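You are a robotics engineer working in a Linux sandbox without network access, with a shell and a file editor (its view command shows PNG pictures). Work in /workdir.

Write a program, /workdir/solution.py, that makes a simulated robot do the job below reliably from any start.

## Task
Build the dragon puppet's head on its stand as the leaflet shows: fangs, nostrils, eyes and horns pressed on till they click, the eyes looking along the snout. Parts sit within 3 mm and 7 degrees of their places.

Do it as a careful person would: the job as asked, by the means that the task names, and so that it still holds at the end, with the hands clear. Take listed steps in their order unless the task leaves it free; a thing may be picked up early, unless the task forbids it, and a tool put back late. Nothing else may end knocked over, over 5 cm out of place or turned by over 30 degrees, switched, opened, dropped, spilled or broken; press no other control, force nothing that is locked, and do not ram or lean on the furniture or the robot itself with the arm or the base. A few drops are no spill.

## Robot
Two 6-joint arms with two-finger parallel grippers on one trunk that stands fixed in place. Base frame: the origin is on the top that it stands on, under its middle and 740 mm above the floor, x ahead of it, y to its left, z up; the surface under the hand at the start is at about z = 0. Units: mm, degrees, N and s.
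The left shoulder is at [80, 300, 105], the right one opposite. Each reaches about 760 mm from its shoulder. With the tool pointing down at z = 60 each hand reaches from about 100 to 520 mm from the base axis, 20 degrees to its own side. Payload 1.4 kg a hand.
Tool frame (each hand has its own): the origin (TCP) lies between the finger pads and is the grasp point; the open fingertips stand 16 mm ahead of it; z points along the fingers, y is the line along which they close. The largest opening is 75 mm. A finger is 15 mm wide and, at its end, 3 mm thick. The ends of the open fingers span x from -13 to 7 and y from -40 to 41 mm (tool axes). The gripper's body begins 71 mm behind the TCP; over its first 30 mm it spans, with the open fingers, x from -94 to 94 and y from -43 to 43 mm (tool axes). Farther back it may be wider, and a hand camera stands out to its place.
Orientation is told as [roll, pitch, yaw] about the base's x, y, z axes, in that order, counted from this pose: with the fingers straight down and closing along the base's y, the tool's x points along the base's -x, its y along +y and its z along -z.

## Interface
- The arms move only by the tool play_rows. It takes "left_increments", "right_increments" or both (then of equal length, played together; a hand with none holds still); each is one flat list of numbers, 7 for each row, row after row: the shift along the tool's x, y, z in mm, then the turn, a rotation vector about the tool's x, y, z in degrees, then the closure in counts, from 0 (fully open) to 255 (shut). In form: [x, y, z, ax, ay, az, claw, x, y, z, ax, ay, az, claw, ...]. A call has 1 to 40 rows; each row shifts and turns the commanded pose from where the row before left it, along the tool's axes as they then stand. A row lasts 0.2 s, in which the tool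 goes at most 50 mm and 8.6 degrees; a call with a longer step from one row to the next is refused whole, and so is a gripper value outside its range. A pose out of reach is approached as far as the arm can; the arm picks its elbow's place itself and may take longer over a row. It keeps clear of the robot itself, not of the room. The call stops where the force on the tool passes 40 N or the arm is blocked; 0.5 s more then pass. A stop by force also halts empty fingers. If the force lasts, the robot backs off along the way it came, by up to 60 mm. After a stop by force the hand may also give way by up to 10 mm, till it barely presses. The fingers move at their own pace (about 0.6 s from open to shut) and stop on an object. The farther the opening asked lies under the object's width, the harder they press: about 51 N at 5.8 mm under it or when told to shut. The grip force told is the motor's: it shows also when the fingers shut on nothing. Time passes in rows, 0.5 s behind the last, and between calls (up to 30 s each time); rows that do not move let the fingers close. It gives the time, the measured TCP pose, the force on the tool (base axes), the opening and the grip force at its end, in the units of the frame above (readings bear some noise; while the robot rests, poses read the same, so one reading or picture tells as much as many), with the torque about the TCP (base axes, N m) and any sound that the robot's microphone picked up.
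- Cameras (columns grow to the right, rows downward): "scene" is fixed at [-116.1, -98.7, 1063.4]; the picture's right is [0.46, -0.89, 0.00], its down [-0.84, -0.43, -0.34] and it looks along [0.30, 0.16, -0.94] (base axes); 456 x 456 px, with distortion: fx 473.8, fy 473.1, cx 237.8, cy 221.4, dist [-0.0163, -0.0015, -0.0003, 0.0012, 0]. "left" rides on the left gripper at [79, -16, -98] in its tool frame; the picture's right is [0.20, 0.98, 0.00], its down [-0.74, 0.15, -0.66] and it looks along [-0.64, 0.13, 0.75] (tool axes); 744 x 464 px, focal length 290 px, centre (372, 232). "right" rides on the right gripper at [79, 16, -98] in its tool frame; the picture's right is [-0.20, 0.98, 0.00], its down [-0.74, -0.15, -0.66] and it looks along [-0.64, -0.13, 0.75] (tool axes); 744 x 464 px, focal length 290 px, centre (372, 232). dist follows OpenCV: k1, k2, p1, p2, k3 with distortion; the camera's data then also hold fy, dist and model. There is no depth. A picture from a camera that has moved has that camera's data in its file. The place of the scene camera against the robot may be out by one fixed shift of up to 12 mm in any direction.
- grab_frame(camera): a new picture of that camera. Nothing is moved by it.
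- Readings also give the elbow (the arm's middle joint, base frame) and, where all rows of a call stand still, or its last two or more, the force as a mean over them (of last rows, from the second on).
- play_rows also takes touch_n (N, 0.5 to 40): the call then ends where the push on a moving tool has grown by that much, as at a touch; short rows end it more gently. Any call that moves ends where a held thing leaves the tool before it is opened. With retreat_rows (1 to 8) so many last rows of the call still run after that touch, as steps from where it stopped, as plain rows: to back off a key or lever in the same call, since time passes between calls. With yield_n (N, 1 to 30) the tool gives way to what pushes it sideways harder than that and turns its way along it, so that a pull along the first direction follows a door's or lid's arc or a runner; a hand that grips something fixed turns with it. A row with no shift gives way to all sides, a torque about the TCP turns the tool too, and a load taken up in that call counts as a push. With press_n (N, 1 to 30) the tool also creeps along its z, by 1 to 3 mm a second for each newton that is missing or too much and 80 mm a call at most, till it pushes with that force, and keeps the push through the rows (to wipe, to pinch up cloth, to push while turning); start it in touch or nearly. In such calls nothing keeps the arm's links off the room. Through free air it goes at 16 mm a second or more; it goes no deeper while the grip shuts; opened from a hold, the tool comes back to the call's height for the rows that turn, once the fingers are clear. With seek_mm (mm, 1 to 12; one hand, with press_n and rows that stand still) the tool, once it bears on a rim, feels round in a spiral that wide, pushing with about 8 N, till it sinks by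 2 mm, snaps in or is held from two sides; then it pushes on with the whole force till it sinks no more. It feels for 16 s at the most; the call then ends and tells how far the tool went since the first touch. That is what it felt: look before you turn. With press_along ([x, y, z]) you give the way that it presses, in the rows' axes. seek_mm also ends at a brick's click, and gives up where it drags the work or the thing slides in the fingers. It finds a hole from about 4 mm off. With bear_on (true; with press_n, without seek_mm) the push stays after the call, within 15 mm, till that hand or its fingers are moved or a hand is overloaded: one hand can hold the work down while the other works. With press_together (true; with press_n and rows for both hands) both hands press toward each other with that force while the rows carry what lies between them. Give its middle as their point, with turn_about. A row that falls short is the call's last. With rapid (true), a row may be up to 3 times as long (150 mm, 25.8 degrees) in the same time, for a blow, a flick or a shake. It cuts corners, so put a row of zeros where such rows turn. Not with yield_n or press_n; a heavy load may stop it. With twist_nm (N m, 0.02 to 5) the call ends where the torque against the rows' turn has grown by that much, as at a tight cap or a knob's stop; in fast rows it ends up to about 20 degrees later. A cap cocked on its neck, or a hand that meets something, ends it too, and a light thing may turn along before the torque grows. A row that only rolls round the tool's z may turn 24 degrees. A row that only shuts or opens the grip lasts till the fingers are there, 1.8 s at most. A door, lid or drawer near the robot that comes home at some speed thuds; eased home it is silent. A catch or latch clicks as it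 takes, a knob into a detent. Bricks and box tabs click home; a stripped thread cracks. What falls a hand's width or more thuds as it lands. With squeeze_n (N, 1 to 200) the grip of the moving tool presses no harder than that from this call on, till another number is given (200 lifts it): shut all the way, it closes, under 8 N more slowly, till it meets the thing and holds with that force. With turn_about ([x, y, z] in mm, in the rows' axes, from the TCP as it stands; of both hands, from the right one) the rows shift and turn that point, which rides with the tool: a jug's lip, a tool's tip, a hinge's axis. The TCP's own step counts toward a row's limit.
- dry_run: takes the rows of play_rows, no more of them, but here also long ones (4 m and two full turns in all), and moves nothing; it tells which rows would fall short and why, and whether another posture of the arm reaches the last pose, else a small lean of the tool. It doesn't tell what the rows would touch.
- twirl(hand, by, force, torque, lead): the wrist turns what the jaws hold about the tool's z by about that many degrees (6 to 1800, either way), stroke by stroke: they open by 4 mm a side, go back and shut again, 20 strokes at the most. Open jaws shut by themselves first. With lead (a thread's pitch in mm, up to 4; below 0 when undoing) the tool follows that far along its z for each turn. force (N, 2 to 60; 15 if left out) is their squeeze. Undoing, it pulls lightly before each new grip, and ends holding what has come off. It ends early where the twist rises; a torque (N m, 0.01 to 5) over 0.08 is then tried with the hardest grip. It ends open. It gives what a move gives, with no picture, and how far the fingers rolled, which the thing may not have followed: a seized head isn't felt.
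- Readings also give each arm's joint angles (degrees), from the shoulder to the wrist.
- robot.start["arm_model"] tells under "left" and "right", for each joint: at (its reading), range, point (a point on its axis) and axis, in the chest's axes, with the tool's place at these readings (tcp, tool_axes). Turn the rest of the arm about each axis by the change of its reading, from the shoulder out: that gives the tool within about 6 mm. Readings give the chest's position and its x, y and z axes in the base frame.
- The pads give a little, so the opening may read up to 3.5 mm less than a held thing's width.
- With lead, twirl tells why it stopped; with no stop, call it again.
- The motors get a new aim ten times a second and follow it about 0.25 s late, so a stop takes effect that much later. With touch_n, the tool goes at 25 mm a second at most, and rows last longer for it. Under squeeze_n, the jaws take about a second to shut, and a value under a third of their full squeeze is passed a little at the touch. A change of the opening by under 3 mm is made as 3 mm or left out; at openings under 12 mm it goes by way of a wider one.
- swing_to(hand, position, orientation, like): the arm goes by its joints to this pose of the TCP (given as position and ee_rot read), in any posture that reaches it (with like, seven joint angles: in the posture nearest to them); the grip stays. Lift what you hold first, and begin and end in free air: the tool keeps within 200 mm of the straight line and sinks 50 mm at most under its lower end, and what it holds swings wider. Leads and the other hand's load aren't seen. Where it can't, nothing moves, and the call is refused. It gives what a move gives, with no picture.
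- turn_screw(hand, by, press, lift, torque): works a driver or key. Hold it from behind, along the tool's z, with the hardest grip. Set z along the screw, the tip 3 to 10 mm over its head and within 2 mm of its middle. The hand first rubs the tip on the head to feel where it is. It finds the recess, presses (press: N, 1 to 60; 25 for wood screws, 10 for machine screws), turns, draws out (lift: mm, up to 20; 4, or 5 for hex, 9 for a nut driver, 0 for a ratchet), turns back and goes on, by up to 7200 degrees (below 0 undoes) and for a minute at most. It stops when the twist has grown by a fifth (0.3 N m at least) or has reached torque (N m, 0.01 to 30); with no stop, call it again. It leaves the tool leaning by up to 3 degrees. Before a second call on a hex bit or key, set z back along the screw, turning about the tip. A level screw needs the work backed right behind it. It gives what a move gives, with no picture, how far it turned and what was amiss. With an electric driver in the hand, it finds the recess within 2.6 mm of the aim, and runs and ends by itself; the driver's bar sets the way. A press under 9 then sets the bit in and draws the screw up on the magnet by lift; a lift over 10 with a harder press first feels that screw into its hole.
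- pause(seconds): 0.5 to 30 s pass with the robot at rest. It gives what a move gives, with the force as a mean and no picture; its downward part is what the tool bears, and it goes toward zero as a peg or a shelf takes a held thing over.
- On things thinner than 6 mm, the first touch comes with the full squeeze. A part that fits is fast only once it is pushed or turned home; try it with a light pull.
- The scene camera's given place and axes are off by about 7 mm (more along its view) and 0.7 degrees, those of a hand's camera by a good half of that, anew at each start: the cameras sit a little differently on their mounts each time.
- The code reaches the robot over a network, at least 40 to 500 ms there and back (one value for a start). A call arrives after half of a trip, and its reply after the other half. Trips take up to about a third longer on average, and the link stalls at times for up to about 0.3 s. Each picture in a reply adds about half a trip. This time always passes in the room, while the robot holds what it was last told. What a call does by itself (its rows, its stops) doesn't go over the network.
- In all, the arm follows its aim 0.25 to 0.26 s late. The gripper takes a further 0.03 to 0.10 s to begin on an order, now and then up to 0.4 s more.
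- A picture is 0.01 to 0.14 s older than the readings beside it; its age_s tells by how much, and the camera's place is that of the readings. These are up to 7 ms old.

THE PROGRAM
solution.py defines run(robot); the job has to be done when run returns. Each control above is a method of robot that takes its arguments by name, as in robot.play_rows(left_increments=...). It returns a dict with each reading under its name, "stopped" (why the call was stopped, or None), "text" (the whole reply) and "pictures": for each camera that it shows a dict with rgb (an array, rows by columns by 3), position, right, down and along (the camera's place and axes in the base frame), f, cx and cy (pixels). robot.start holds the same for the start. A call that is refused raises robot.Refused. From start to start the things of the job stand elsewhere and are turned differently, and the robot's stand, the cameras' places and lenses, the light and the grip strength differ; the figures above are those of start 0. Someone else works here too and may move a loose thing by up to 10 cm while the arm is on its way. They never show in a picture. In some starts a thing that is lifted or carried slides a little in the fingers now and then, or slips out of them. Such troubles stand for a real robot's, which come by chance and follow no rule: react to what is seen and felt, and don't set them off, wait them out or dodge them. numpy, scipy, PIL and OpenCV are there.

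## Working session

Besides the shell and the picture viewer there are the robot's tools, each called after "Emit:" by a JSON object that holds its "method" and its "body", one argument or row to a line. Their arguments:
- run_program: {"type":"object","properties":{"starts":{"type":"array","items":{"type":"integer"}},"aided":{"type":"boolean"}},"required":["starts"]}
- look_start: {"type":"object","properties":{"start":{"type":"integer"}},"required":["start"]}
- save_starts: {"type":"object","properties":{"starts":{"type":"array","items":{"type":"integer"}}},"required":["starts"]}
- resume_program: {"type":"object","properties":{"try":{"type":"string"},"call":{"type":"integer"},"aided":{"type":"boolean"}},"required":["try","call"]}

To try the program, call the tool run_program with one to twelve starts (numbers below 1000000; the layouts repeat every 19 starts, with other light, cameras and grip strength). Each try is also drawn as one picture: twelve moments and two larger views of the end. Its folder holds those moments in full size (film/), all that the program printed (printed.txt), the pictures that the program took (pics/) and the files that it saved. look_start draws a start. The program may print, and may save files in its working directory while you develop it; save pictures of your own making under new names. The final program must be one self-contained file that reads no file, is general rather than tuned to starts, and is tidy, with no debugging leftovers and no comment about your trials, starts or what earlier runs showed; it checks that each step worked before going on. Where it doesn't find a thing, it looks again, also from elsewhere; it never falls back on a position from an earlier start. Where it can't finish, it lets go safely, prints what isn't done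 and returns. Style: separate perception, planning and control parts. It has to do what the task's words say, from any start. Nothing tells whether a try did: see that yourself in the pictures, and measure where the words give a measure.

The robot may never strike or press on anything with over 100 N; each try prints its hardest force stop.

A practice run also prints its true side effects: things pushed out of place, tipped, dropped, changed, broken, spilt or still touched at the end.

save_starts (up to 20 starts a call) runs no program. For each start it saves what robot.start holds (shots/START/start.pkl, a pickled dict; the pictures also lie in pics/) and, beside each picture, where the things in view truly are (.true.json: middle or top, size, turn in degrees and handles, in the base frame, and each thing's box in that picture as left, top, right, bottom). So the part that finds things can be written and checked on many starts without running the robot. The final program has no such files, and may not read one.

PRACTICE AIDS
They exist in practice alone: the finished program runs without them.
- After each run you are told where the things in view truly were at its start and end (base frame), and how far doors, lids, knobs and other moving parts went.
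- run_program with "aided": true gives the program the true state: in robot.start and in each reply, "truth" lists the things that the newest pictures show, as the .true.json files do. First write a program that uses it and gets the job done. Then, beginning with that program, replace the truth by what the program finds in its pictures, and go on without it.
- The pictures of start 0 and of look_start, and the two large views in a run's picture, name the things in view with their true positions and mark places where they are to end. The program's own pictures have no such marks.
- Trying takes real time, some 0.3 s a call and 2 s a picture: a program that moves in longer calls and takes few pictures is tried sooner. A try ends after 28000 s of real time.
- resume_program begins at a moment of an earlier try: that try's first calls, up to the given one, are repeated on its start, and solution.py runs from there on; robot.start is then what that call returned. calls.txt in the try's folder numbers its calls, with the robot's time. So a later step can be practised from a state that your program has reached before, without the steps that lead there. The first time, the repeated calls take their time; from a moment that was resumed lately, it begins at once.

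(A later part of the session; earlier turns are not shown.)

View /workdir/runs/002_start1/pics/000_scene.png

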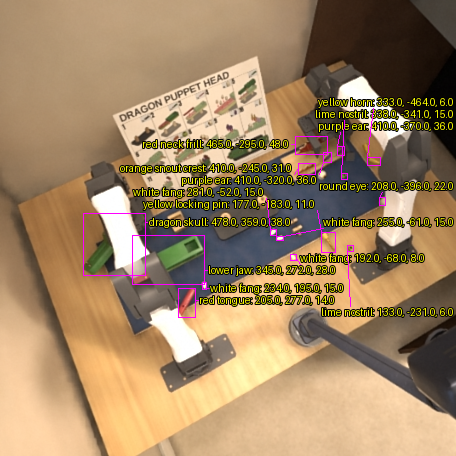

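```bash
cd /workdir; python3 - <<'E'
import json,pickle,cv2,numpy as np
ims=[]
for s in range(19):
    st=pickle.load(open(f'shots/{s}/start.pkl','rb'))
    p=st['pictures']['scene']
    print(s,p['position'],p['along'],p['rgb'].shape,p['f'],p.get('dist'), st['pictures']['left']['rgb'].shape,st['pictures']['left']['f'])
    d=json.load(open(f'shots/{s}/pics/000_scene.true.json'))
    d=d if isinstance(d,list) else d['things']
    for t in d: print('    ',t['name'],t['centre'],t['yaw'],t['tilt'],t['foot_top_z'],'' if 'box' in t else 'NOBOX',{k:v for k,v in t.items() if k not in('name','centre','yaw','tilt','foot_top_z','box','size')} or '')
E
```

```text
0 [-116.1  -98.7 1063.4] [ 0.3003  0.1551 -0.9411] (456, 456, 3) 473.8 [-0.0163 -0.0015 -0.0003  0.0012  0.    ] (464, 744, 3) 289.6
     lower jaw [345.0, 372.0, 28.0] -90.0 0 [9.0, 47.0]  
     red tongue [198.0, 429.0, 14.0] -120.0 13 [0.0, 27.0]  
     dragon skull [440.0, 379.0, 44.0] -90.0 0 [12.0, 76.0]  
     yellow locking pin [328.0, -61.0, 15.0] -108.0 6 [4.0, 26.0]  
     orange snout crest [410.0, -145.0, 31.0] -90.0 0 [12.0, 50.0]  
     red neck frill [465.0, -195.0, 48.0] -90.0 0 [12.0, 84.0]  
     purple ear [410.0, -220.0, 36.0] -90.0 0 [12.0, 60.0]  
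     purple ear [410.0, -270.0, 36.0] -90.0 0 [12.0, 60.0]  
     white fang [298.0, 338.0, 15.0] -34.0 90 [7.0, 22.0]  
     white fang [217.0, 43.0, 15.0] 46.0 90 [7.0, 22.0]  
     white fang [208.0, 295.0, 15.0] -4.0 90 [7.0, 22.0]  
     lime nostril [151.0, -183.0, 6.0] 71.0 0 [0.0, 12.0]  
     round eye [358.0, -363.0, 13.0] 84.0 0 [0.0, 27.0] NOBOX 
     yellow horn [295.0, -100.0, 15.0] 65.0 98 [2.0, 29.0]  
     lime nostril [328.0, -162.0, 15.0] 37.0 0 [9.0, 21.0]  
     round eye [338.0, -268.0, 22.0] -21.0 0 [9.0, 36.0]  
1 [  -8.3  213.7 1112.3] [ 0.3076 -0.1649 -0.9371] (456, 456, 3) 390.6 [-0.0163 -0.0015 -0.0003  0.0012  0.    ] (464, 744, 3) 289.6
     lower jaw [345.0, 272.0, 28.0] -90.0 0 [9.0, 47.0]  
     red tongue [205.0, 277.0, 14.0] 124.0 0 [9.0, 19.0]  
     dragon skull [478.0, 359.0, 38.0] -61.0 37 [-9.0, 86.0]  
     yellow locking pin [177.0, -183.0, 11.0] 95.0 15 [-5.0, 27.0]  
     orange snout crest [410.0, -245.0, 31.0] -90.0 0 [12.0, 50.0]  
     red neck frill [465.0, -295.0, 48.0] -90.0 0 [12.0, 84.0]  
     purple ear [410.0, -320.0, 36.0] -90.0 0 [12.0, 60.0]  
     purple ear [410.0, -370.0, 36.0] -90.0 0 [12.0, 60.0]  
     white fang [281.0, -52.0, 15.0] 24.0 90 [7.0, 22.0]  
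     white fang [255.0, -61.0, 15.0] -7.0 90 [7.0, 22.0]  
     white fang [234.0, 195.0, 15.0] 72.0 90 [7.0, 22.0]  
     white fang [192.0, -68.0, 8.0] -120.0 69 [-2.0, 19.0]  
     lime nostril [338.0, -341.0, 15.0] -139.0 0 [9.0, 21.0]  
     round eye [208.0, -396.0, 22.0] -155.0 0 [9.0, 36.0]  
     yellow horn [333.0, -464.0, 6.0] 127.0 98 [-7.0, 20.0]  
     lime nostril [133.0, -231.0, 6.0] -41.0 0 [0.0, 12.0]  
2 [-118.8  689.5  881.8] [ 0.4019 -0.4696 -0.7862] (456, 456, 3) 430.8 [-0.0163 -0.0015 -0.0003  0.0012  0.    ] (464, 744, 3) 289.6
     lower jaw [345.0, 472.0, 28.0] -90.0 0 [9.0, 47.0]  
     red tongue [216.0, 524.0, 14.0] 165.0 0 [9.0, 19.0]  
     dragon skull [440.0, 479.0, 44.0] -90.0 0 [12.0, 76.0]  
     yellow locking pin [298.0, 55.0, 15.0] 4.0 6 [4.0, 26.0]  
     orange snout crest [410.0, -45.0, 31.0] -90.0 0 [12.0, 50.0]  
     red neck frill [465.0, -95.0, 48.0] -90.0 0 [12.0, 84.0]  
     purple ear [410.0, -120.0, 36.0] -90.0 0 [12.0, 60.0]  
     purple ear [410.0, -170.0, 36.0] -90.0 0 [12.0, 60.0]  
     white fang [188.0, 443.0, 6.0] 30.0 90 [-2.0, 13.0]  
     white fang [275.0, 457.0, 15.0] 83.0 90 [7.0, 22.0]  
     white fang [215.0, 96.0, 15.0] -24.0 90 [7.0, 22.0]  
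     lime nostril [298.0, -140.0, 15.0] -81.0 0 [9.0, 21.0]  
     round eye [211.0, -283.0, 12.0] 159.0 158 [-5.0, 30.0]  
     yellow horn [155.0, -26.0, 6.0] -178.0 98 [-7.0, 20.0]  
     lime nostril [345.0, -37.0, 15.0] 94.0 0 [9.0, 21.0]  
     round eye [102.0, -82.0, 13.0] 31.0 0 [0.0, 27.0]  
3 [-161.4 -331.5  827. ] [ 0.43    0.4308 -0.7934] (456, 456, 3) 498.0 [-0.0163 -0.0015 -0.0003  0.0012  0.    ] (464, 744, 3) 289.6
     lower jaw [345.0, 372.0, 28.0] -90.0 0 [9.0, 47.0]  
     red tongue [234.0, 414.0, 14.0] -147.0 0 [9.0, 19.0]  
     dragon skull [440.0, 379.0, 44.0] -90.0 0 [12.0, 76.0]  
     yellow locking pin [247.0, -95.0, 15.0] 152.0 6 [4.0, 26.0]  
     orange snout crest [410.0, -145.0, 31.0] -90.0 0 [12.0, 50.0]  
     red neck frill [465.0, -195.0, 48.0] -90.0 0 [12.0, 84.0]  
     purple ear [410.0, -220.0, 36.0] -90.0 0 [12.0, 60.0] NOBOX 
     purple ear [410.0, -270.0, 36.0] -90.0 0 [12.0, 60.0] NOBOX 
     white fang [288.0, 294.0, 15.0] 67.0 90 [7.0, 22.0]  
     white fang [219.0, 345.0, 15.0] -20.0 90 [7.0, 22.0]  
     white fang [261.0, 12.0, 15.0] -44.0 90 [7.0, 22.0]  
     white fang [202.0, 53.0, 15.0] 87.0 90 [7.0, 22.0]  
     lime nostril [265.0, -172.0, 15.0] 176.0 0 [9.0, 21.0]  
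     round eye [133.0, -191.0, 13.0] 69.0 0 [0.0, 27.0]  
     yellow horn [344.0, -186.0, 15.0] 74.0 98 [2.0, 29.0]  
     lime nostril [138.0, -246.0, 6.0] 8.0 0 [0.0, 12.0]  
4 [-133.4  219.  1062.6] [ 0.3751 -0.0283 -0.9265] (456, 456, 3) 422.6 [-0.0163 -0.0015 -0.0003  0.0012  0.    ] (464, 744, 3) 289.6
     lower jaw [338.0, 547.0, 28.0] -79.0 0 [9.0, 47.0]  
     red tongue [196.0, 488.0, 14.0] 161.0 8 [0.0, 27.0]  
     dragon skull [440.0, 479.0, 44.0] -90.0 0 [12.0, 76.0]  
     yellow locking pin [207.0, 115.0, 14.0] 41.0 10 [1.0, 27.0]  
     orange snout crest [410.0, -45.0, 31.0] -90.0 0 [12.0, 50.0]  
     red neck frill [465.0, -95.0, 48.0] -90.0 0 [12.0, 84.0]  
     purple ear [410.0, -120.0, 36.0] -90.0 0 [12.0, 60.0]  
     purple ear [410.0, -170.0, 36.0] -90.0 0 [12.0, 60.0]  
     white fang [213.0, 429.0, 15.0] 86.0 90 [7.0, 22.0]  
     white fang [257.0, 121.0, 15.0] 62.0 90 [7.0, 22.0]  
     white fang [294.0, 150.0, 15.0] -50.0 90 [7.0, 22.0]  
     white fang [307.0, 389.0, 15.0] 60.0 90 [7.0, 22.0] NOBOX 
     lime nostril [297.0, 2.0, 15.0] 11.0 0 [9.0, 21.0]  
     round eye [111.0, -57.0, 13.0] 75.0 0 [0.0, 27.0]  
     yellow horn [386.0, -131.0, 15.0] 18.0 98 [2.0, 29.0]  
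     lime nostril [292.0, -221.0, 15.0] -4.0 0 [9.0, 21.0]  
5 [ -47.  -105.8 1013.6] [ 0.237   0.195  -0.9517] (456, 456, 3) 444.9 [-0.0163 -0.0015 -0.0003  0.0012  0.    ] (464, 744, 3) 289.6
     lower jaw [345.0, 372.0, 28.0] -90.0 0 [9.0, 47.0]  
     red tongue [255.0, 425.0, 14.0] -90.0 0 [9.0, 19.0]  
     dragon skull [515.0, 319.0, 34.0] 91.0 106 [-2.0, 70.0]  
     yellow locking pin [290.0, 19.0, 15.0] -157.0 6 [4.0, 26.0]  
     orange snout crest [410.0, -145.0, 31.0] -90.0 0 [12.0, 50.0]  
     red neck frill [465.0, -195.0, 48.0] -90.0 0 [12.0, 84.0]  
     purple ear [410.0, -220.0, 36.0] -90.0 0 [12.0, 60.0]  
     purple ear [410.0, -270.0, 36.0] -90.0 0 [12.0, 60.0]  
     white fang [209.0, 333.0, 15.0] -39.0 90 [7.0, 22.0]  
     white fang [183.0, -36.0, 6.0] -90.0 90 [-2.0, 13.0]  
     white fang [290.0, 404.0, 15.0] -67.0 90 [7.0, 22.0]  
     white fang [250.0, 32.0, 15.0] 57.0 90 [7.0, 22.0]  
     lime nostril [261.0, -279.0, 15.0] 7.0 0 [9.0, 21.0]  
     round eye [380.0, -262.0, 22.0] -23.0 0 [9.0, 36.0]  
     yellow horn [141.0, -178.0, 6.0] 172.0 98 [-7.0, 20.0]  
     lime nostril [241.0, -240.0, 15.0] 94.0 0 [9.0, 21.0]  
6 [  89.2  -21.5 1066.3] [ 0.1702  0.0998 -0.9803] (456, 456, 3) 446.8 [-0.0163 -0.0015 -0.0003  0.0012  0.    ] (464, 744, 3) 289.6
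     lower jaw [345.0, 372.0, 28.0] -90.0 0 [9.0, 47.0]  
     red tongue [264.0, 396.0, 14.0] 77.0 0 [9.0, 19.0]  
     dragon skull [440.0, 379.0, 44.0] -90.0 0 [12.0, 76.0]  
     yellow locking pin [214.0, 2.0, 15.0] 2.0 6 [4.0, 26.0]  
     orange snout crest [410.0, -145.0, 31.0] -90.0 0 [12.0, 50.0]  
     red neck frill [465.0, -195.0, 48.0] -90.0 0 [12.0, 84.0]  
     purple ear [410.0, -220.0, 36.0] -90.0 0 [12.0, 60.0]  
     purple ear [410.0, -270.0, 36.0] -90.0 0 [12.0, 60.0]  
     white fang [231.0, 300.0, 15.0] -36.0 90 [9.0, 21.0]  
     white fang [205.0, 329.0, 15.0] -26.0 90 [9.0, 21.0]  
     white fang [250.0, 170.0, 18.0] -90.0 0 [9.0, 27.0]  
     lime nostril [340.0, -290.0, 15.0] -98.0 0 [9.0, 21.0]  
     round eye [142.0, -192.0, 13.0] 153.0 0 [0.0, 27.0]  
     yellow horn [155.0, -87.0, 6.0] 165.0 98 [-7.0, 20.0]  
     lime nostril [190.0, -250.0, 6.0] 111.0 0 [0.0, 12.0]  
     round eye [331.0, -190.0, 22.0] -104.0 0 [9.0, 36.0]  
7 [ -69.6   40.1 1019.3] [ 0.3741 -0.0223 -0.9271] (456, 456, 3) 413.1 [-0.0163 -0.0015 -0.0003  0.0012  0.    ] (464, 744, 3) 289.6
     lower jaw [345.0, 372.0, 28.0] -90.0 0 [9.0, 47.0]  
     red tongue [255.0, 425.0, 14.0] -90.0 0 [9.0, 19.0]  
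     dragon skull [440.0, 379.0, 44.0] -90.0 0 [12.0, 76.0]  
     yellow locking pin [292.0, -15.0, 15.0] -166.0 6 [4.0, 26.0]  
     orange snout crest [410.0, -145.0, 31.0] -90.0 0 [12.0, 50.0]  
     red neck frill [465.0, -195.0, 48.0] -90.0 0 [12.0, 84.0]  
     purple ear [410.0, -220.0, 36.0] -90.0 0 [12.0, 60.0]  
     purple ear [410.0, -270.0, 36.0] -90.0 0 [12.0, 60.0]  
     white fang [287.0, 322.0, 15.0] 30.0 90 [9.0, 21.0]  
     white fang [250.0, 215.0, 18.0] -90.0 0 [9.0, 27.0]  
     white fang [212.0, 329.0, 15.0] 28.0 90 [9.0, 21.0]  
     lime nostril [375.0, -326.0, 15.0] 51.0 0 [9.0, 21.0]  
     round eye [89.0, -164.0, 13.0] -78.0 0 [0.0, 27.0]  
     yellow horn [219.0, -319.0, 16.0] -168.0 98 [4.0, 27.0]  
     lime nostril [222.0, -249.0, 15.0] -53.0 0 [9.0, 21.0]  
     round eye [319.0, -116.0, 22.0] -144.0 0 [9.0, 36.0]  
8 [   1.4 -582.8  934.6] [ 0.2483  0.4791 -0.8419] (456, 456, 3) 465.2 [-0.0163 -0.0015 -0.0003  0.0012  0.    ] (464, 744, 3) 289.6
     lower jaw [345.0, 222.0, 28.0] -90.0 0 [9.0, 47.0]  
     red tongue [204.0, 246.0, 14.0] -31.0 0 [9.0, 19.0]  
     dragon skull [440.0, 229.0, 44.0] -90.0 0 [12.0, 76.0]  
     yellow locking pin [227.0, -219.0, 15.0] -162.0 6 [4.0, 26.0]  
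     orange snout crest [410.0, -295.0, 31.0] -90.0 0 [12.0, 50.0]  
     red neck frill [465.0, -345.0, 48.0] -90.0 0 [12.0, 84.0]  
     purple ear [410.0, -370.0, 36.0] -90.0 0 [12.0, 60.0]  
     purple ear [410.0, -420.0, 36.0] -90.0 0 [12.0, 60.0]  
     white fang [215.0, 146.0, 15.0] -88.0 90 [9.0, 21.0]  
     white fang [283.0, 241.0, 15.0] 86.0 90 [9.0, 21.0]  
     white fang [245.0, 188.0, 15.0] 66.0 90 [9.0, 21.0]  
     white fang [250.0, 20.0, 18.0] -90.0 0 [9.0, 27.0]  
     lime nostril [361.0, -476.0, 15.0] -133.0 0 [9.0, 21.0]  
     round eye [310.0, -503.0, 13.0] 86.0 0 [0.0, 27.0]  
     yellow horn [213.0, -444.0, 16.0] 33.0 98 [4.0, 27.0]  
     lime nostril [368.0, -313.0, 15.0] -169.0 0 [9.0, 21.0]  
9 [  -5.3   12.7 1094.8] [ 0.2441  0.0524 -0.9683] (456, 456, 3) 488.6 [-0.0163 -0.0015 -0.0003  0.0012  0.    ] (464, 744, 3) 289.6
     lower jaw [345.0, 372.0, 28.0] -90.0 0 [9.0, 47.0]  
     red tongue [207.0, 401.0, 14.0] 114.0 0 [9.0, 19.0]  
     dragon skull [440.0, 379.0, 44.0] -90.0 0 [12.0, 76.0]  
     yellow locking pin [271.0, 35.0, 15.0] -117.0 6 [4.0, 26.0]  
     orange snout crest [410.0, -145.0, 31.0] -90.0 0 [12.0, 50.0]  
     red neck frill [465.0, -195.0, 48.0] -90.0 0 [12.0, 84.0]  
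     purple ear [410.0, -220.0, 36.0] -90.0 0 [12.0, 60.0]  
     purple ear [410.0, -270.0, 36.0] -90.0 0 [12.0, 60.0]  
     white fang [260.0, 321.0, 15.0] -43.0 90 [7.0, 22.0]  
     white fang [161.0, 37.0, 6.0] 138.0 90 [-2.0, 13.0]  
     white fang [207.0, 292.0, 15.0] -58.0 90 [7.0, 22.0]  
     lime nostril [187.0, -89.0, 6.0] 81.0 0 [0.0, 12.0]  
     round eye [350.0, -142.0, 22.0] 43.0 0 [9.0, 36.0]  
     yellow horn [303.0, -140.0, 15.0] -17.0 98 [2.0, 29.0]  
     lime nostril [352.0, -255.0, 15.0] 10.0 0 [9.0, 21.0]  
     round eye [138.0, -195.0, 11.0] -80.0 81 [-5.0, 28.0]  
10 [-115.3 -512.9  854. ] [ 0.3807  0.4809 -0.7898] (456, 456, 3) 473.6 [-0.0163 -0.0015 -0.0003  0.0012  0.    ] (464, 744, 3) 289.6
     lower jaw [312.0, 320.0, 28.0] -78.0 0 [9.0, 47.0]  
     red tongue [220.0, 329.0, 14.0] 92.0 0 [9.0, 19.0]  
     dragon skull [440.0, 279.0, 44.0] -90.0 0 [12.0, 76.0]  
     yellow locking pin [274.0, -140.0, 15.0] -78.0 6 [4.0, 26.0]  
     orange snout crest [410.0, -245.0, 31.0] -90.0 0 [12.0, 50.0]  
     red neck frill [465.0, -295.0, 48.0] -90.0 0 [12.0, 84.0]  
     purple ear [410.0, -320.0, 36.0] -90.0 0 [12.0, 60.0]  
     purple ear [410.0, -370.0, 36.0] -90.0 0 [12.0, 60.0]  
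     white fang [392.0, 365.0, 15.0] -39.0 90 [9.0, 21.0]  
     white fang [185.0, 273.0, 6.0] -151.0 90 [0.0, 12.0]  
     white fang [221.0, -86.0, 15.0] 105.0 90 [9.0, 21.0]  
     lime nostril [318.0, -315.0, 15.0] 76.0 0 [9.0, 21.0]  
     round eye [366.0, -418.0, 22.0] -7.0 0 [9.0, 36.0]  
     yellow horn [281.0, -464.0, 6.0] -143.0 98 [-7.0, 20.0]  
     lime nostril [274.0, -303.0, 15.0] -141.0 0 [9.0, 21.0]  
     yellow horn [251.0, -262.0, 16.0] -78.0 98 [4.0, 27.0]  
11 [ -99.   -11.1 1035.5] [ 0.3824  0.1543 -0.911 ] (456, 456, 3) 401.7 [-0.0163 -0.0015 -0.0003  0.0012  0.    ] (464, 744, 3) 289.6
     lower jaw [345.0, 372.0, 28.0] -90.0 0 [9.0, 47.0]  
     dragon skull [440.0, 379.0, 44.0] -90.0 0 [12.0, 76.0]  
     yellow locking pin [320.0, -52.0, 15.0] -154.0 6 [4.0, 26.0]  
     orange snout crest [410.0, -145.0, 31.0] -90.0 0 [12.0, 50.0]  
     red neck frill [465.0, -195.0, 48.0] -90.0 0 [12.0, 84.0]  
     purple ear [410.0, -220.0, 36.0] -90.0 0 [12.0, 60.0]  
     purple ear [410.0, -270.0, 36.0] -90.0 0 [12.0, 60.0]  
     white fang [276.0, 321.0, 15.0] 130.0 90 [9.0, 21.0]  
     white fang [290.0, 349.0, 15.0] -20.0 90 [9.0, 21.0]  
     lime nostril [365.0, -205.0, 15.0] 79.0 0 [9.0, 21.0]  
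     round eye [346.0, -168.0, 22.0] -166.0 0 [9.0, 36.0]  
     yellow horn [217.0, -322.0, 16.0] -143.0 98 [4.0, 27.0]  
     lime nostril [394.0, -327.0, 15.0] -126.0 0 [9.0, 21.0]  
     round eye [325.0, -328.0, 22.0] 79.0 0 [9.0, 36.0]  
     yellow horn [328.0, -272.0, 16.0] 1.0 98 [4.0, 27.0]  
     head stand [370.0, 95.0, 42.0] -90.0 0 [9.0, 74.0]  
12 [-198.5  462.5  972.9] [ 0.4854 -0.3639 -0.795 ] (456, 456, 3) 431.5 [-0.0163 -0.0015 -0.0003  0.0012  0.    ] (464, 744, 3) 289.6
     lower jaw [345.0, 322.0, 28.0] -90.0 0 [9.0, 47.0]  
     red tongue [232.0, 356.0, 14.0] 88.0 0 [9.0, 19.0]  
     dragon skull [447.0, 371.0, 44.0] -99.0 0 [12.0, 76.0]  
     yellow locking pin [224.0, -118.0, 15.0] -3.0 6 [4.0, 26.0]  
     orange snout crest [410.0, -195.0, 31.0] -90.0 0 [12.0, 50.0]  
     red neck frill [465.0, -245.0, 48.0] -90.0 0 [12.0, 84.0]  
     purple ear [410.0, -270.0, 36.0] -90.0 0 [12.0, 60.0]  
     purple ear [410.0, -320.0, 36.0] -90.0 0 [12.0, 60.0]  
     white fang [148.0, 28.0, 6.0] -93.0 90 [0.0, 12.0]  
     white fang [193.0, 308.0, 9.0] 114.0 66 [-1.0, 19.0]  
     white fang [194.0, -63.0, 10.0] -136.0 58 [-2.0, 22.0]  
     white fang [278.0, 371.0, 15.0] -33.0 90 [7.0, 22.0]  
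     lime nostril [257.0, -174.0, 15.0] -73.0 0 [9.0, 21.0]  
     round eye [144.0, -173.0, 13.0] 107.0 0 [0.0, 27.0]  
     yellow horn [340.0, -432.0, 6.0] 91.0 98 [-7.0, 20.0]  
     lime nostril [286.0, -241.0, 15.0] -110.0 0 [9.0, 21.0]  
13 [  55.6  -37.2 1117.4] [ 0.1101  0.1107 -0.9877] (456, 456, 3) 415.8 [-0.0163 -0.0015 -0.0003  0.0012  0.    ] (464, 744, 3) 289.6
     lower jaw [345.0, 372.0, 28.0] -90.0 0 [9.0, 47.0]  
     dragon skull [440.0, 379.0, 44.0] -90.0 0 [12.0, 76.0]  
     yellow locking pin [214.0, -56.0, 15.0] -169.0 6 [4.0, 26.0]  
     orange snout crest [410.0, -145.0, 31.0] -90.0 0 [12.0, 50.0]  
     red neck frill [465.0, -195.0, 48.0] -90.0 0 [12.0, 84.0]  
     purple ear [410.0, -220.0, 36.0] -90.0 0 [12.0, 60.0]  
     purple ear [410.0, -270.0, 36.0] -90.0 0 [12.0, 60.0]  
     white fang [286.0, -54.0, 15.0] 72.0 90 [9.0, 21.0]  
     white fang [282.0, 317.0, 15.0] -160.0 90 [9.0, 21.0]  
     white fang [208.0, 298.0, 15.0] -49.0 90 [9.0, 21.0]  
     lime nostril [118.0, -177.0, 6.0] 26.0 0 [0.0, 12.0]  
     round eye [357.0, -181.0, 22.0] 169.0 0 [9.0, 36.0]  
     yellow horn [327.0, -307.0, 16.0] -74.0 98 [4.0, 27.0]  
     lime nostril [233.0, -275.0, 15.0] -3.0 0 [9.0, 21.0]  
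     round eye [164.0, -199.0, 13.0] 106.0 0 [0.0, 27.0]  
     yellow horn [213.0, -329.0, 16.0] -22.0 98 [4.0, 27.0]  
14 [-116.   420.   932.5] [ 0.3879 -0.4292 -0.8157] (456, 456, 3) 409.1 [-0.0163 -0.0015 -0.0003  0.0012  0.    ] (464, 744, 3) 289.6
     lower jaw [345.0, 272.0, 28.0] -90.0 0 [9.0, 47.0]  
     red tongue [238.0, 308.0, 14.0] 89.0 0 [9.0, 19.0]  
     dragon skull [440.0, 279.0, 44.0] -90.0 0 [12.0, 76.0]  
     yellow locking pin [232.0, -84.0, 15.0] -2.0 6 [4.0, 26.0]  
     orange snout crest [410.0, -245.0, 31.0] -90.0 0 [12.0, 50.0]  
     red neck frill [465.0, -295.0, 48.0] -90.0 0 [12.0, 84.0]  
     purple ear [410.0, -320.0, 36.0] -90.0 0 [12.0, 60.0]  
     purple ear [410.0, -370.0, 36.0] -90.0 0 [12.0, 60.0]  
     white fang [194.0, 205.0, 6.0] -171.0 90 [-2.0, 14.0]  
     white fang [296.0, -158.0, 15.0] -60.0 90 [7.0, 22.0]  
     white fang [250.0, 70.0, 18.0] -90.0 0 [9.0, 27.0]  
     lime nostril [180.0, -200.0, 6.0] -16.0 0 [0.0, 12.0]  
     round eye [285.0, -271.0, 22.0] -27.0 0 [9.0, 36.0]  
     yellow horn [199.0, -312.0, 16.0] -131.0 72 [-3.0, 34.0]  
     lime nostril [313.0, -455.0, 6.0] -67.0 0 [0.0, 12.0]  
     round eye [213.0, -414.0, 22.0] -31.0 0 [9.0, 36.0]  
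15 [  11.1  176.9 1076.3] [ 0.1917 -0.308  -0.9319] (456, 456, 3) 444.8 [-0.0163 -0.0015 -0.0003  0.0012  0.    ] (464, 744, 3) 289.6
     lower jaw [368.0, 229.0, 28.0] -81.0 0 [9.0, 47.0]  
     red tongue [255.0, 225.0, 14.0] -90.0 0 [9.0, 19.0]  
     dragon skull [475.0, 182.0, 43.0] 83.0 5 [8.0, 79.0]  
     yellow locking pin [269.0, -289.0, 15.0] 156.0 6 [4.0, 26.0]  
     orange snout crest [410.0, -345.0, 31.0] -90.0 0 [12.0, 50.0]  
     red neck frill [465.0, -395.0, 48.0] -90.0 0 [12.0, 84.0]  
     purple ear [410.0, -420.0, 36.0] -90.0 0 [12.0, 60.0]  
     purple ear [410.0, -470.0, 36.0] -90.0 0 [12.0, 60.0]  
     white fang [224.0, 93.0, 15.0] 30.0 90 [7.0, 22.0]  
     white fang [289.0, 152.0, 15.0] -29.0 90 [7.0, 22.0]  
     white fang [193.0, -197.0, 6.0] -70.0 90 [0.0, 12.0]  
     white fang [218.0, -160.0, 15.0] 80.0 90 [7.0, 22.0]  
     lime nostril [202.0, -485.0, 15.0] -162.0 0 [9.0, 21.0]  
     round eye [206.0, -286.0, 22.0] -54.0 0 [9.0, 36.0]  
     yellow horn [386.0, -506.0, 15.0] -23.0 98 [2.0, 29.0]  
     round eye [188.0, -380.0, 13.0] -180.0 0 [0.0, 27.0]  
16 [-77.2  19.9 619.8] [ 0.5741  0.1381 -0.8071] (456, 456, 3) 246.4 [-0.0163 -0.0015 -0.0003  0.0012  0.    ] (464, 744, 3) 289.6
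     lower jaw [345.0, 472.0, 28.0] -90.0 0 [9.0, 47.0]  
     red tongue [255.0, 525.0, 14.0] -90.0 0 [9.0, 19.0]  
     dragon skull [440.0, 479.0, 44.0] -90.0 0 [12.0, 76.0]  
     yellow locking pin [233.0, 19.0, 15.0] 158.0 6 [4.0, 26.0]  
     orange snout crest [410.0, -45.0, 31.0] -90.0 0 [12.0, 50.0]  
     red neck frill [465.0, -95.0, 48.0] -90.0 0 [12.0, 84.0]  
     purple ear [410.0, -120.0, 36.0] -90.0 0 [12.0, 60.0]  
     purple ear [410.0, -170.0, 36.0] -90.0 0 [12.0, 60.0]  
     white fang [211.0, 520.0, 15.0] -16.0 90 [7.0, 22.0]  
     white fang [188.0, 75.0, 6.0] 27.0 90 [0.0, 12.0]  
     lime nostril [185.0, -79.0, 6.0] -38.0 0 [0.0, 12.0]  
     round eye [206.0, -190.0, 22.0] -11.0 0 [9.0, 36.0]  
     yellow horn [374.0, -270.0, 6.0] 134.0 98 [-7.0, 20.0]  
     lime nostril [385.0, -36.0, 15.0] -174.0 0 [9.0, 21.0]  
     round eye [129.0, -28.0, 13.0] -126.0 0 [0.0, 27.0]  
     yellow horn [318.0, -30.0, 15.0] -25.0 98 [2.0, 29.0]  
17 [  63.7  457.8 1082. ] [ 0.2108 -0.3322 -0.9194] (456, 456, 3) 408.8 [-0.0163 -0.0015 -0.0003  0.0012  0.    ] (464, 744, 3) 289.6
     lower jaw [345.0, 372.0, 28.0] -90.0 0 [9.0, 47.0]  
     red tongue [255.0, 425.0, 14.0] -90.0 0 [9.0, 19.0]  
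     dragon skull [453.0, 465.0, 44.0] -81.0 0 [12.0, 76.0]  
     yellow locking pin [286.0, -63.0, 15.0] -90.0 6 [4.0, 26.0]  
     orange snout crest [410.0, -145.0, 31.0] -90.0 0 [12.0, 50.0]  
     red neck frill [465.0, -195.0, 48.0] -90.0 0 [12.0, 84.0]  
     purple ear [410.0, -220.0, 36.0] -90.0 0 [12.0, 60.0]  
     purple ear [410.0, -270.0, 36.0] -90.0 0 [12.0, 60.0]  
     white fang [232.0, 341.0, 15.0] -75.0 90 [7.0, 22.0]  
     white fang [206.0, 398.0, 15.0] -67.0 90 [7.0, 22.0]  
     white fang [209.0, 33.0, 15.0] -54.0 90 [7.0, 22.0]  
     lime nostril [254.0, -294.0, 15.0] -163.0 0 [9.0, 21.0]  
     round eye [357.0, -349.0, 13.0] 17.0 0 [0.0, 27.0]  
     yellow horn [182.0, -226.0, 10.0] -94.0 85 [-2.0, 22.0]  
     lime nostril [190.0, -97.0, 8.0] 36.0 89 [-3.0, 19.0]  
     round eye [343.0, -179.0, 22.0] -93.0 0 [9.0, 36.0]  
18 [-155.7  224.4 1412.8] [ 0.3165 -0.1059 -0.9427] (456, 456, 3) 562.3 [-0.0163 -0.0015 -0.0003  0.0012  0.    ] (464, 744, 3) 289.6
     lower jaw [345.0, 372.0, 28.0] -90.0 0 [9.0, 47.0]  
     red tongue [255.0, 425.0, 14.0] -90.0 0 [9.0, 19.0]  
     dragon skull [440.0, 379.0, 44.0] -90.0 0 [12.0, 76.0]  
     yellow locking pin [302.0, -60.0, 15.0] 108.0 6 [4.0, 26.0]  
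     orange snout crest [410.0, -145.0, 31.0] -90.0 0 [12.0, 50.0]  
     red neck frill [465.0, -195.0, 48.0] -90.0 0 [12.0, 84.0]  
     purple ear [410.0, -220.0, 36.0] -90.0 0 [12.0, 60.0]  
     purple ear [410.0, -270.0, 36.0] -90.0 0 [12.0, 60.0]  
     white fang [203.0, 38.0, 15.0] -74.0 90 [7.0, 22.0]  
     white fang [229.0, -1.0, 15.0] 19.0 90 [7.0, 22.0]  
     lime nostril [201.0, -217.0, 15.0] -135.0 0 [9.0, 21.0]  
     round eye [289.0, -365.0, 13.0] 69.0 0 [0.0, 27.0]  
     yellow horn [342.0, -335.0, 15.0] -33.0 98 [2.0, 29.0]  
     lime nostril [353.0, -178.0, 15.0] 56.0 0 [9.0, 21.0]  
     round eye [363.0, -271.0, 22.0] 57.0 0 [9.0, 36.0]  
     yellow horn [281.0, -214.0, 15.0] -4.0 98 [2.0, 29.0]  
```

```bash
cd /workdir; mkdir -p tmp; python3 - <<'E'
import json,pickle,cv2,numpy as np
ims=[]
for s in range(19):
    st=pickle.load(open(f'shots/{s}/start.pkl','rb'))
    im=st['pictures']['scene']['rgb'][:,:,::-1].copy()
    im=cv2.resize(im,(456,456))
    cv2.putText(im,str(s),(5,25),0,1,(255,255,255),2)
    ims.append(im)
ims.append(ims[0]*0)
cv2.imwrite('tmp/a.png',np.vstack([np.hstack(ims[i*4:i*4+4]) for i in range(3)]))
cv2.imwrite('tmp/b.png',np.vstack([np.hstack(ims[i*4:i*4+4]) for i in range(3,5)]))
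E
```

```text
(no output)
```

View /workdir/tmp/a.png

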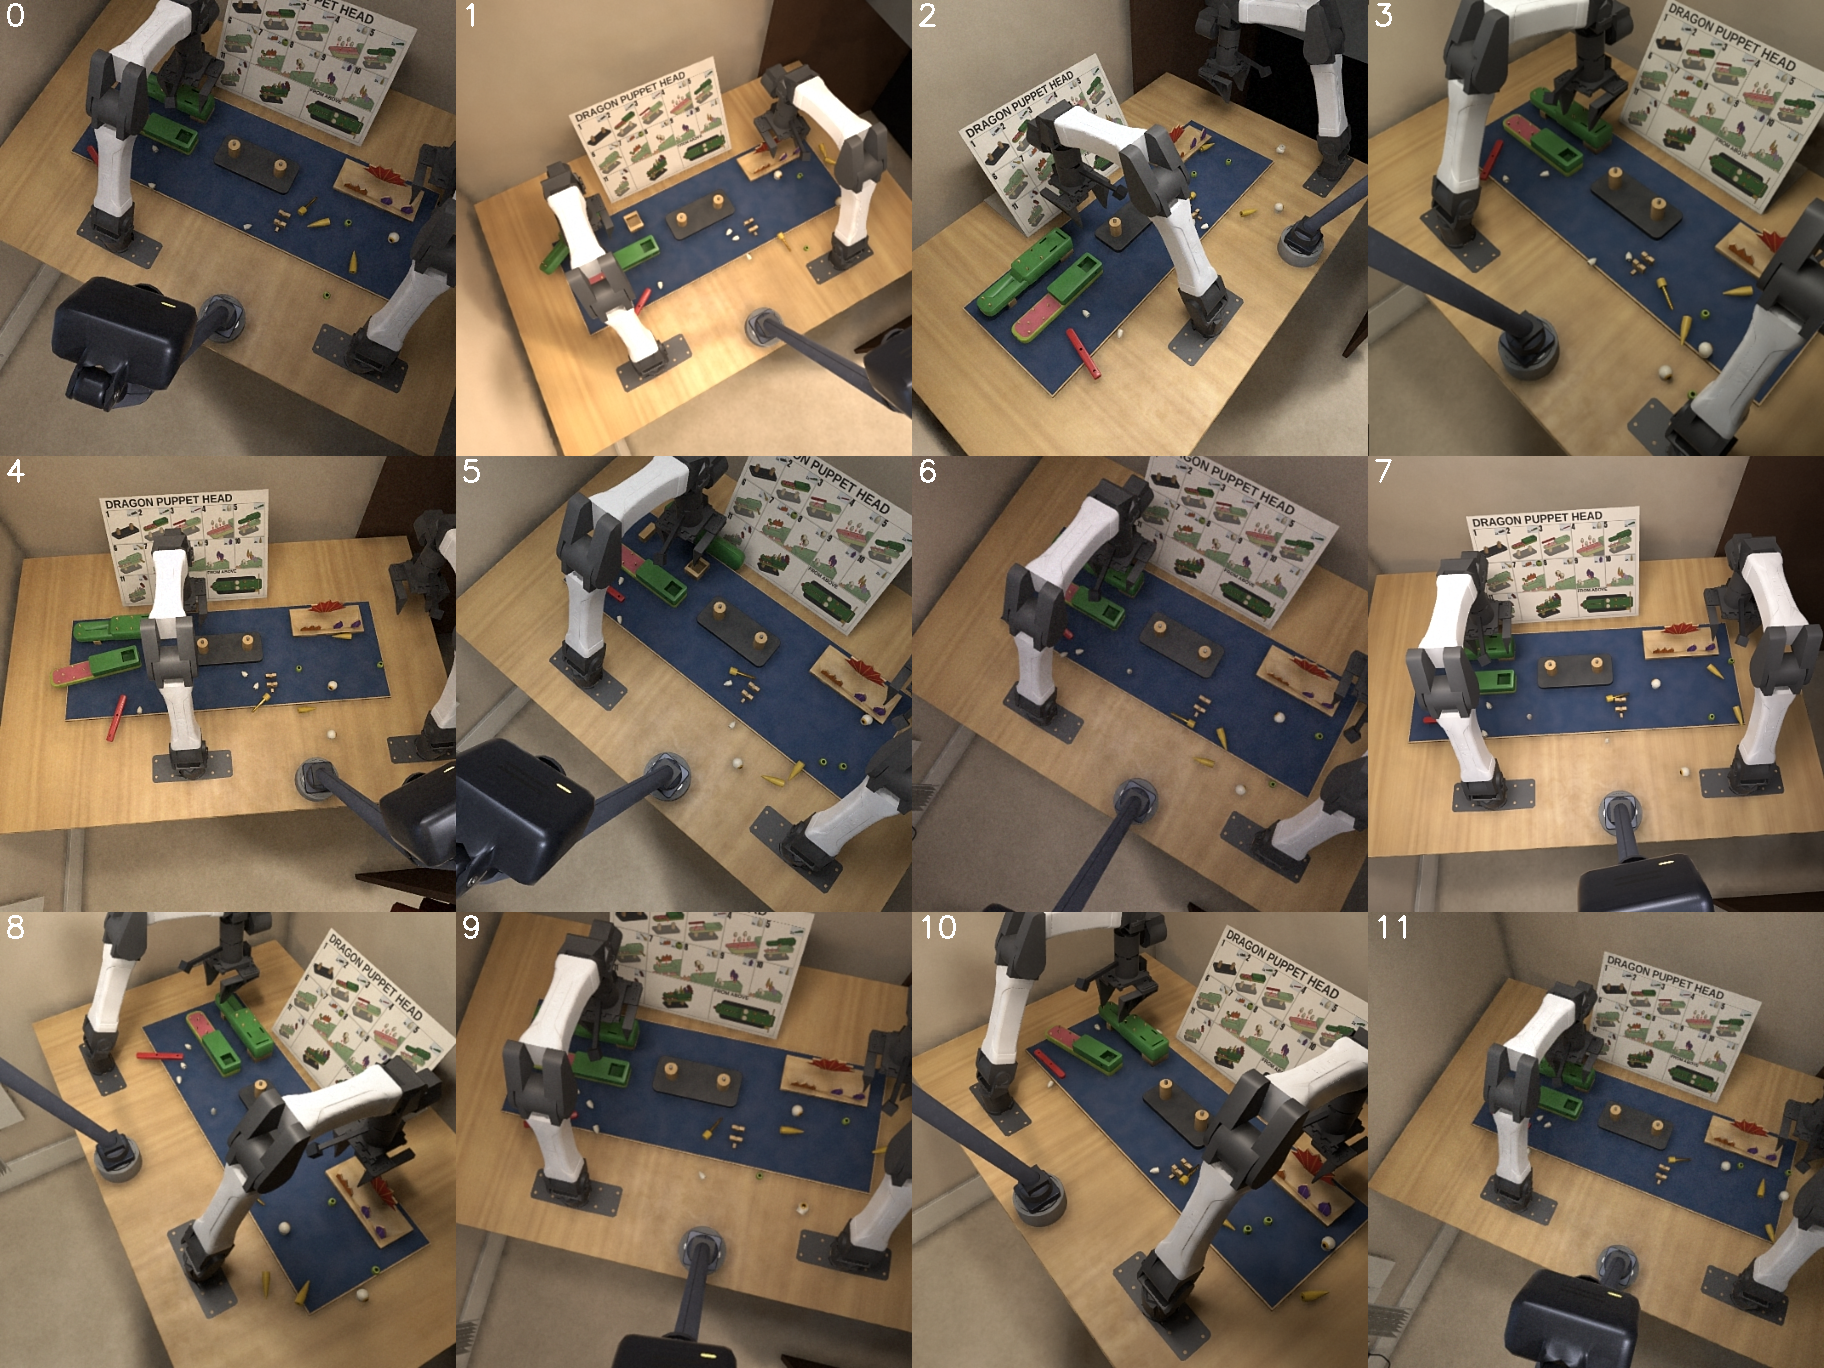

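```bash
cd /workdir; cat > lib0.py <<'E'
import numpy as np, cv2, pickle, math
from scipy.spatial.transform import Rotation as Rot
R0=np.diag([-1.,1.,-1.])
def rpy(r): return Rot.from_euler('xyz',r,degrees=True).as_matrix()@R0
def to_rpy(R): return Rot.from_matrix(R@R0.T).as_euler('xyz',degrees=True)
class Arm:
    def __init__(s,robot,side):
        s.r=robot; s.side=side; s.claw=0; s.upd(robot.start); s.cp=s.p.copy(); s.cR=s.R.copy()
    def upd(s,d):
        s.d=d; s.p=np.array(d[s.side+'_position'],float); s.R=rpy(d[s.side+'_ee_rot'])
    def rows(s,p,R,step=40,ang=7,fp=None,fR=None):
        p0=s.cp if fp is None else fp; Ra=s.cR if fR is None else fR
        rv=Rot.from_matrix(Ra.T@R).as_rotvec()
        n=max(1,int(math.ceil(max(np.linalg.norm(p-p0)/step,np.degrees(np.linalg.norm(rv))/ang))))
        out=[];Rc=Ra
        for i in range(n):
            out+=list(Rc.T@(p-p0)/n)+list(np.degrees(rv)/n)+[s.claw]
            Rc=Rc@Rot.from_rotvec(rv/n).as_matrix()
        return [float(x) for x in out]
    def go(s,p,R,step=40,ang=7,**k):
        p=np.array(p,float)
        rows=s.rows(p,R,step,ang)
        d=s.r.play_rows(**{s.side+'_increments':rows},**k)
        s.cp=p; s.cR=R; s.upd(d)
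        print(s.side,'cmd',p.round(1),to_rpy(R).round(1),'got',s.p,d[s.side+'_ee_rot'],'F',d[s.side+'_contact_force'],'stop',d['stopped'],'t',d['t'],list(d['pictures']))
        return d
E
cat lib0.py > solution.py; cat >> solution.py <<'E'
def run(robot):
    L=Arm(robot,'left'); R=Arm(robot,'right')
    d=L.go([397,297,220],rpy([0,0,0]))
    print(d['text'])
    R.go([397,-297,220],rpy([0,0,0]))
    for y in (170,90,10):
        for z,x,pit in((230,470,-50),(150,440,-50)):
            L.go([x,y,z],rpy([0,pit,0]))
            d=robot.grab_frame(camera='left')
    print(d['text'], d.keys())
    L.go([330,300,260],rpy([0,0,0]))
    robot.grab_frame(camera='left')
    robot.grab_frame(camera='scene')
E
```

```text
(no output)
```

Emit:
{"method": "run_program", "body": {
  "starts": [0]
}}

```text
start 0: the program ran to its end; ended at 15 s after 17 calls; force stops 0; side effects: none; picture: runs/003_start0/film.png
truly, at the start (base frame, mm): lower jaw middle [345.0, 372.0, 28.0], turned -90.0 degrees; red tongue middle [198.0, 429.0, 14.0], turned -120.0 degrees; dragon skull middle [440.0, 379.0, 44.0], turned -90.0 degrees; yellow locking pin middle [328.0, -61.0, 15.0], turned -108.0 degrees; orange snout crest middle [410.0, -145.0, 31.0], turned -90.0 degrees; red neck frill middle [465.0, -195.0, 48.0], turned -90.0 degrees; purple ear middle [410.0, -220.0, 36.0], turned -90.0 degrees; purple ear middle [410.0, -270.0, 36.0], turned -90.0 degrees; white fang middle [298.0, 338.0, 15.0], turned -34.0 degrees; white fang middle [217.0, 43.0, 15.0], turned 46.0 degrees; white fang middle [208.0, 295.0, 15.0], turned -4.0 degrees; lime nostril middle [151.0, -183.0, 6.0], turned 71.0 degrees; round eye middle [358.0, -363.0, 13.0], turned 84.0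 degrees; yellow horn middle [295.0, -100.0, 15.0], turned 65.0 degrees; lime nostril middle [328.0, -162.0, 15.0], turned 37.0 degrees; round eye middle [338.0, -268.0, 22.0], turned -21.0 degrees
truly, at the end (base frame, mm): lower jaw middle [345.0, 372.0, 28.0], turned -90.0 degrees; red tongue middle [198.0, 429.0, 14.0], turned -120.0 degrees; dragon skull middle [440.0, 379.0, 44.0], turned -90.0 degrees; yellow locking pin middle [328.0, -61.0, 15.0], turned -108.0 degrees; orange snout crest middle [410.0, -145.0, 31.0], turned -90.0 degrees; red neck frill middle [465.0, -195.0, 48.0], turned -90.0 degrees; purple ear middle [410.0, -220.0, 36.0], turned -90.0 degrees; purple ear middle [410.0, -270.0, 36.0], turned -90.0 degrees; white fang middle [298.0, 338.0, 15.0], turned -34.0 degrees; white fang middle [217.0, 43.0, 15.0], turned 46.0 degrees; white fang middle [208.0, 295.0, 15.0], turned -4.0 degrees; lime nostril middle [151.0, -183.0, 6.0], turned 71.0 degrees; round eye middle [358.0, -363.0, 13.0], turned 84.0 degrees; yellow horn middle [295.0, -100.0, 15.0], turned 65.0 degrees; lime nostril middle [328.0, -162.0, 15.0], turned 37.0 degrees; round eye middle [338.0, -268.0, 22.0], turned -21.0 degrees
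left cmd [397. 297. 220.] [0. 0. 0.] got [404.4 296.4 149.4] [-0.2, -1.3, -0.1] F [-5.4, -0.3, -3.6] stop None t 1.0 []
t: 1.0
left_position: [404.4, 296.4, 149.4]
left_ee_rot: [-0.2, -1.3, -0.1]
left_contact_force: [-5.4, -0.3, -3.6]
left_moment: [-0.05, -0.19, -0.04]
left_opening: 75.1
left_gripper_force: 0.1
left_joint angles: [0.5, 25.8, 0.0, 66.9, 85.9, 89.8, 0.4]
left_elbow: [194.9, 299.1, 343.0]
left hand out of reach, approached as far as the arm can: row 2 (row 2: joint 4 at its end (1 is at the shoulder); short by 30.0 mm and 0.0 degrees)
right_position: [398.1, -297.0, 118.2]
right_ee_rot: [0.1, 1.8, -0.4]
right_contact_force: [0.2, -0.1, -0.4]
right_moment: [-0.03, 0.02, 0.04]
right_opening: 75.1
right_gripper_force: 0.1
right_joint angles: [0.4, 26.5, 0.0, 73.6, 81.6, 89.9, 0.8]
right_elbow: [197.9, -299.1, 341.0]
left joints allow a turn about the tool's z of: [120.0, -120.0]
chest position: [-0.1, -0.1, 104.9]
chest axes: [[1.0, 0.0, 0.0], [0.0, 1.0, 0.0], [0.0, 0.0, 1.0]]
right cmd [ 397. -297.  220.] [0. 0. 0.] got [ 409.3 -297.2  145.5] [0.1, -1.9, -0.4] F [4.9, 0.7, 0.8] stop None t 2.0 []
left cmd [470. 170. 230.] [  0. -50.   0.] got [470.1 170.8 158.5] [-0.3, -48.9, 0.0] F [-1.0, 0.9, -0.6] stop None t 4.3 []
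left cmd [440. 170. 150.] [  0. -50.   0.] got [438.5 169.4  79.2] [0.0, -49.2, -0.4] F [2.0, -1.0, 1.3] stop None t 5.9 []
left cmd [470.  90. 230.] [  0. -50.   0.] got [467.4  90.4 160.5] [-0.3, -49.5, -0.1] F [-2.7, 2.9, -1.2] stop None t 7.4 []
left cmd [440.  90. 150.] [  0. -50.   0.] got [437.7  89.4  79. ] [0.1, -49.1, -0.4] F [2.2, -1.0, 0.0] stop None t 8.9 []
left cmd [470.  10. 230.] [  0. -50.   0.] got [469.3  10.4 160.4] [-0.2, -49.4, -0.2] F [-3.3, 5.0, -2.4] stop None t 10.5 []
left cmd [440.  10. 150.] [  0. -50.   0.] got [439.6   9.3  79.2] [0.1, -49.2, -0.4] F [3.7, -2.7, 0.2] stop None t 12.0 []
taken dict_keys(['stopped', 'text', 'taken', 'pictures'])
left cmd [330. 300. 260.] [0. 0. 0.] got [338.1 282.3 183.6] [-0.2, -3.3, -0.1] F [1.6, 0.5, 2.0] stop None t 14.7 []
```

```bash
cd /workdir; ls runs/003_start0 runs/003_start0/*/; cat runs/003_start0/calls.txt | head -20; python3 - <<'E'
import cv2,glob,numpy as np
fs=sorted(glob.glob('runs/003_start0/pics/*left.png'))
print(fs)
ims=[cv2.rotate(cv2.imread(f),cv2.ROTATE_180) for f in fs][-7:]
ims.append(ims[0]*0)
cv2.imwrite('tmp/a.png',np.vstack([np.hstack(ims[i*2:i*2+2]) for i in range(4)]))
E
```

```text
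runs/003_start0:
calls.txt
film
film.png
pics
printed.txt
solution.py

runs/003_start0/film/:
00_0s.png
01_0s.png
02_6s.png
03_6s.png
04_6s.png
05_12s.png
06_12s.png
07_15s.png
08_15s.png
09_15s.png
10_15s.png
11_15s.png

runs/003_start0/pics/:
000_left.json
000_left.png
000_right.json
000_right.png
000_scene.json
000_scene.png
004_left.json
004_left.png
007_left.json
007_left.png
009_left.json
009_left.png
011_left.json
011_left.png
013_left.json
013_left.png
016_left.json
016_left.png
018_left.json
018_left.png
019_scene.json
019_scene.png
1 1.0 s play_rows
2 2.0 s play_rows
3 4.3 s play_rows
4 4.5 s grab_frame
5 5.9 s play_rows
6 6.0 s grab_frame
7 7.4 s play_rows
8 7.6 s grab_frame
9 8.9 s play_rows
10 9.1 s grab_frame
11 10.5 s play_rows
12 10.6 s grab_frame
13 12.0 s play_rows
14 12.1 s grab_frame
15 14.7 s play_rows
16 14.8 s grab_frame
17 15.1 s grab_frame
['runs/003_start0/pics/000_left.png', 'runs/003_start0/pics/004_left.png', 'runs/003_start0/pics/007_left.png', 'runs/003_start0/pics/009_left.png', 'runs/003_start0/pics/011_left.png', 'runs/003_start0/pics/013_left.png', 'runs/003_start0/pics/016_left.png', 'runs/003_start0/pics/018_left.png']
```

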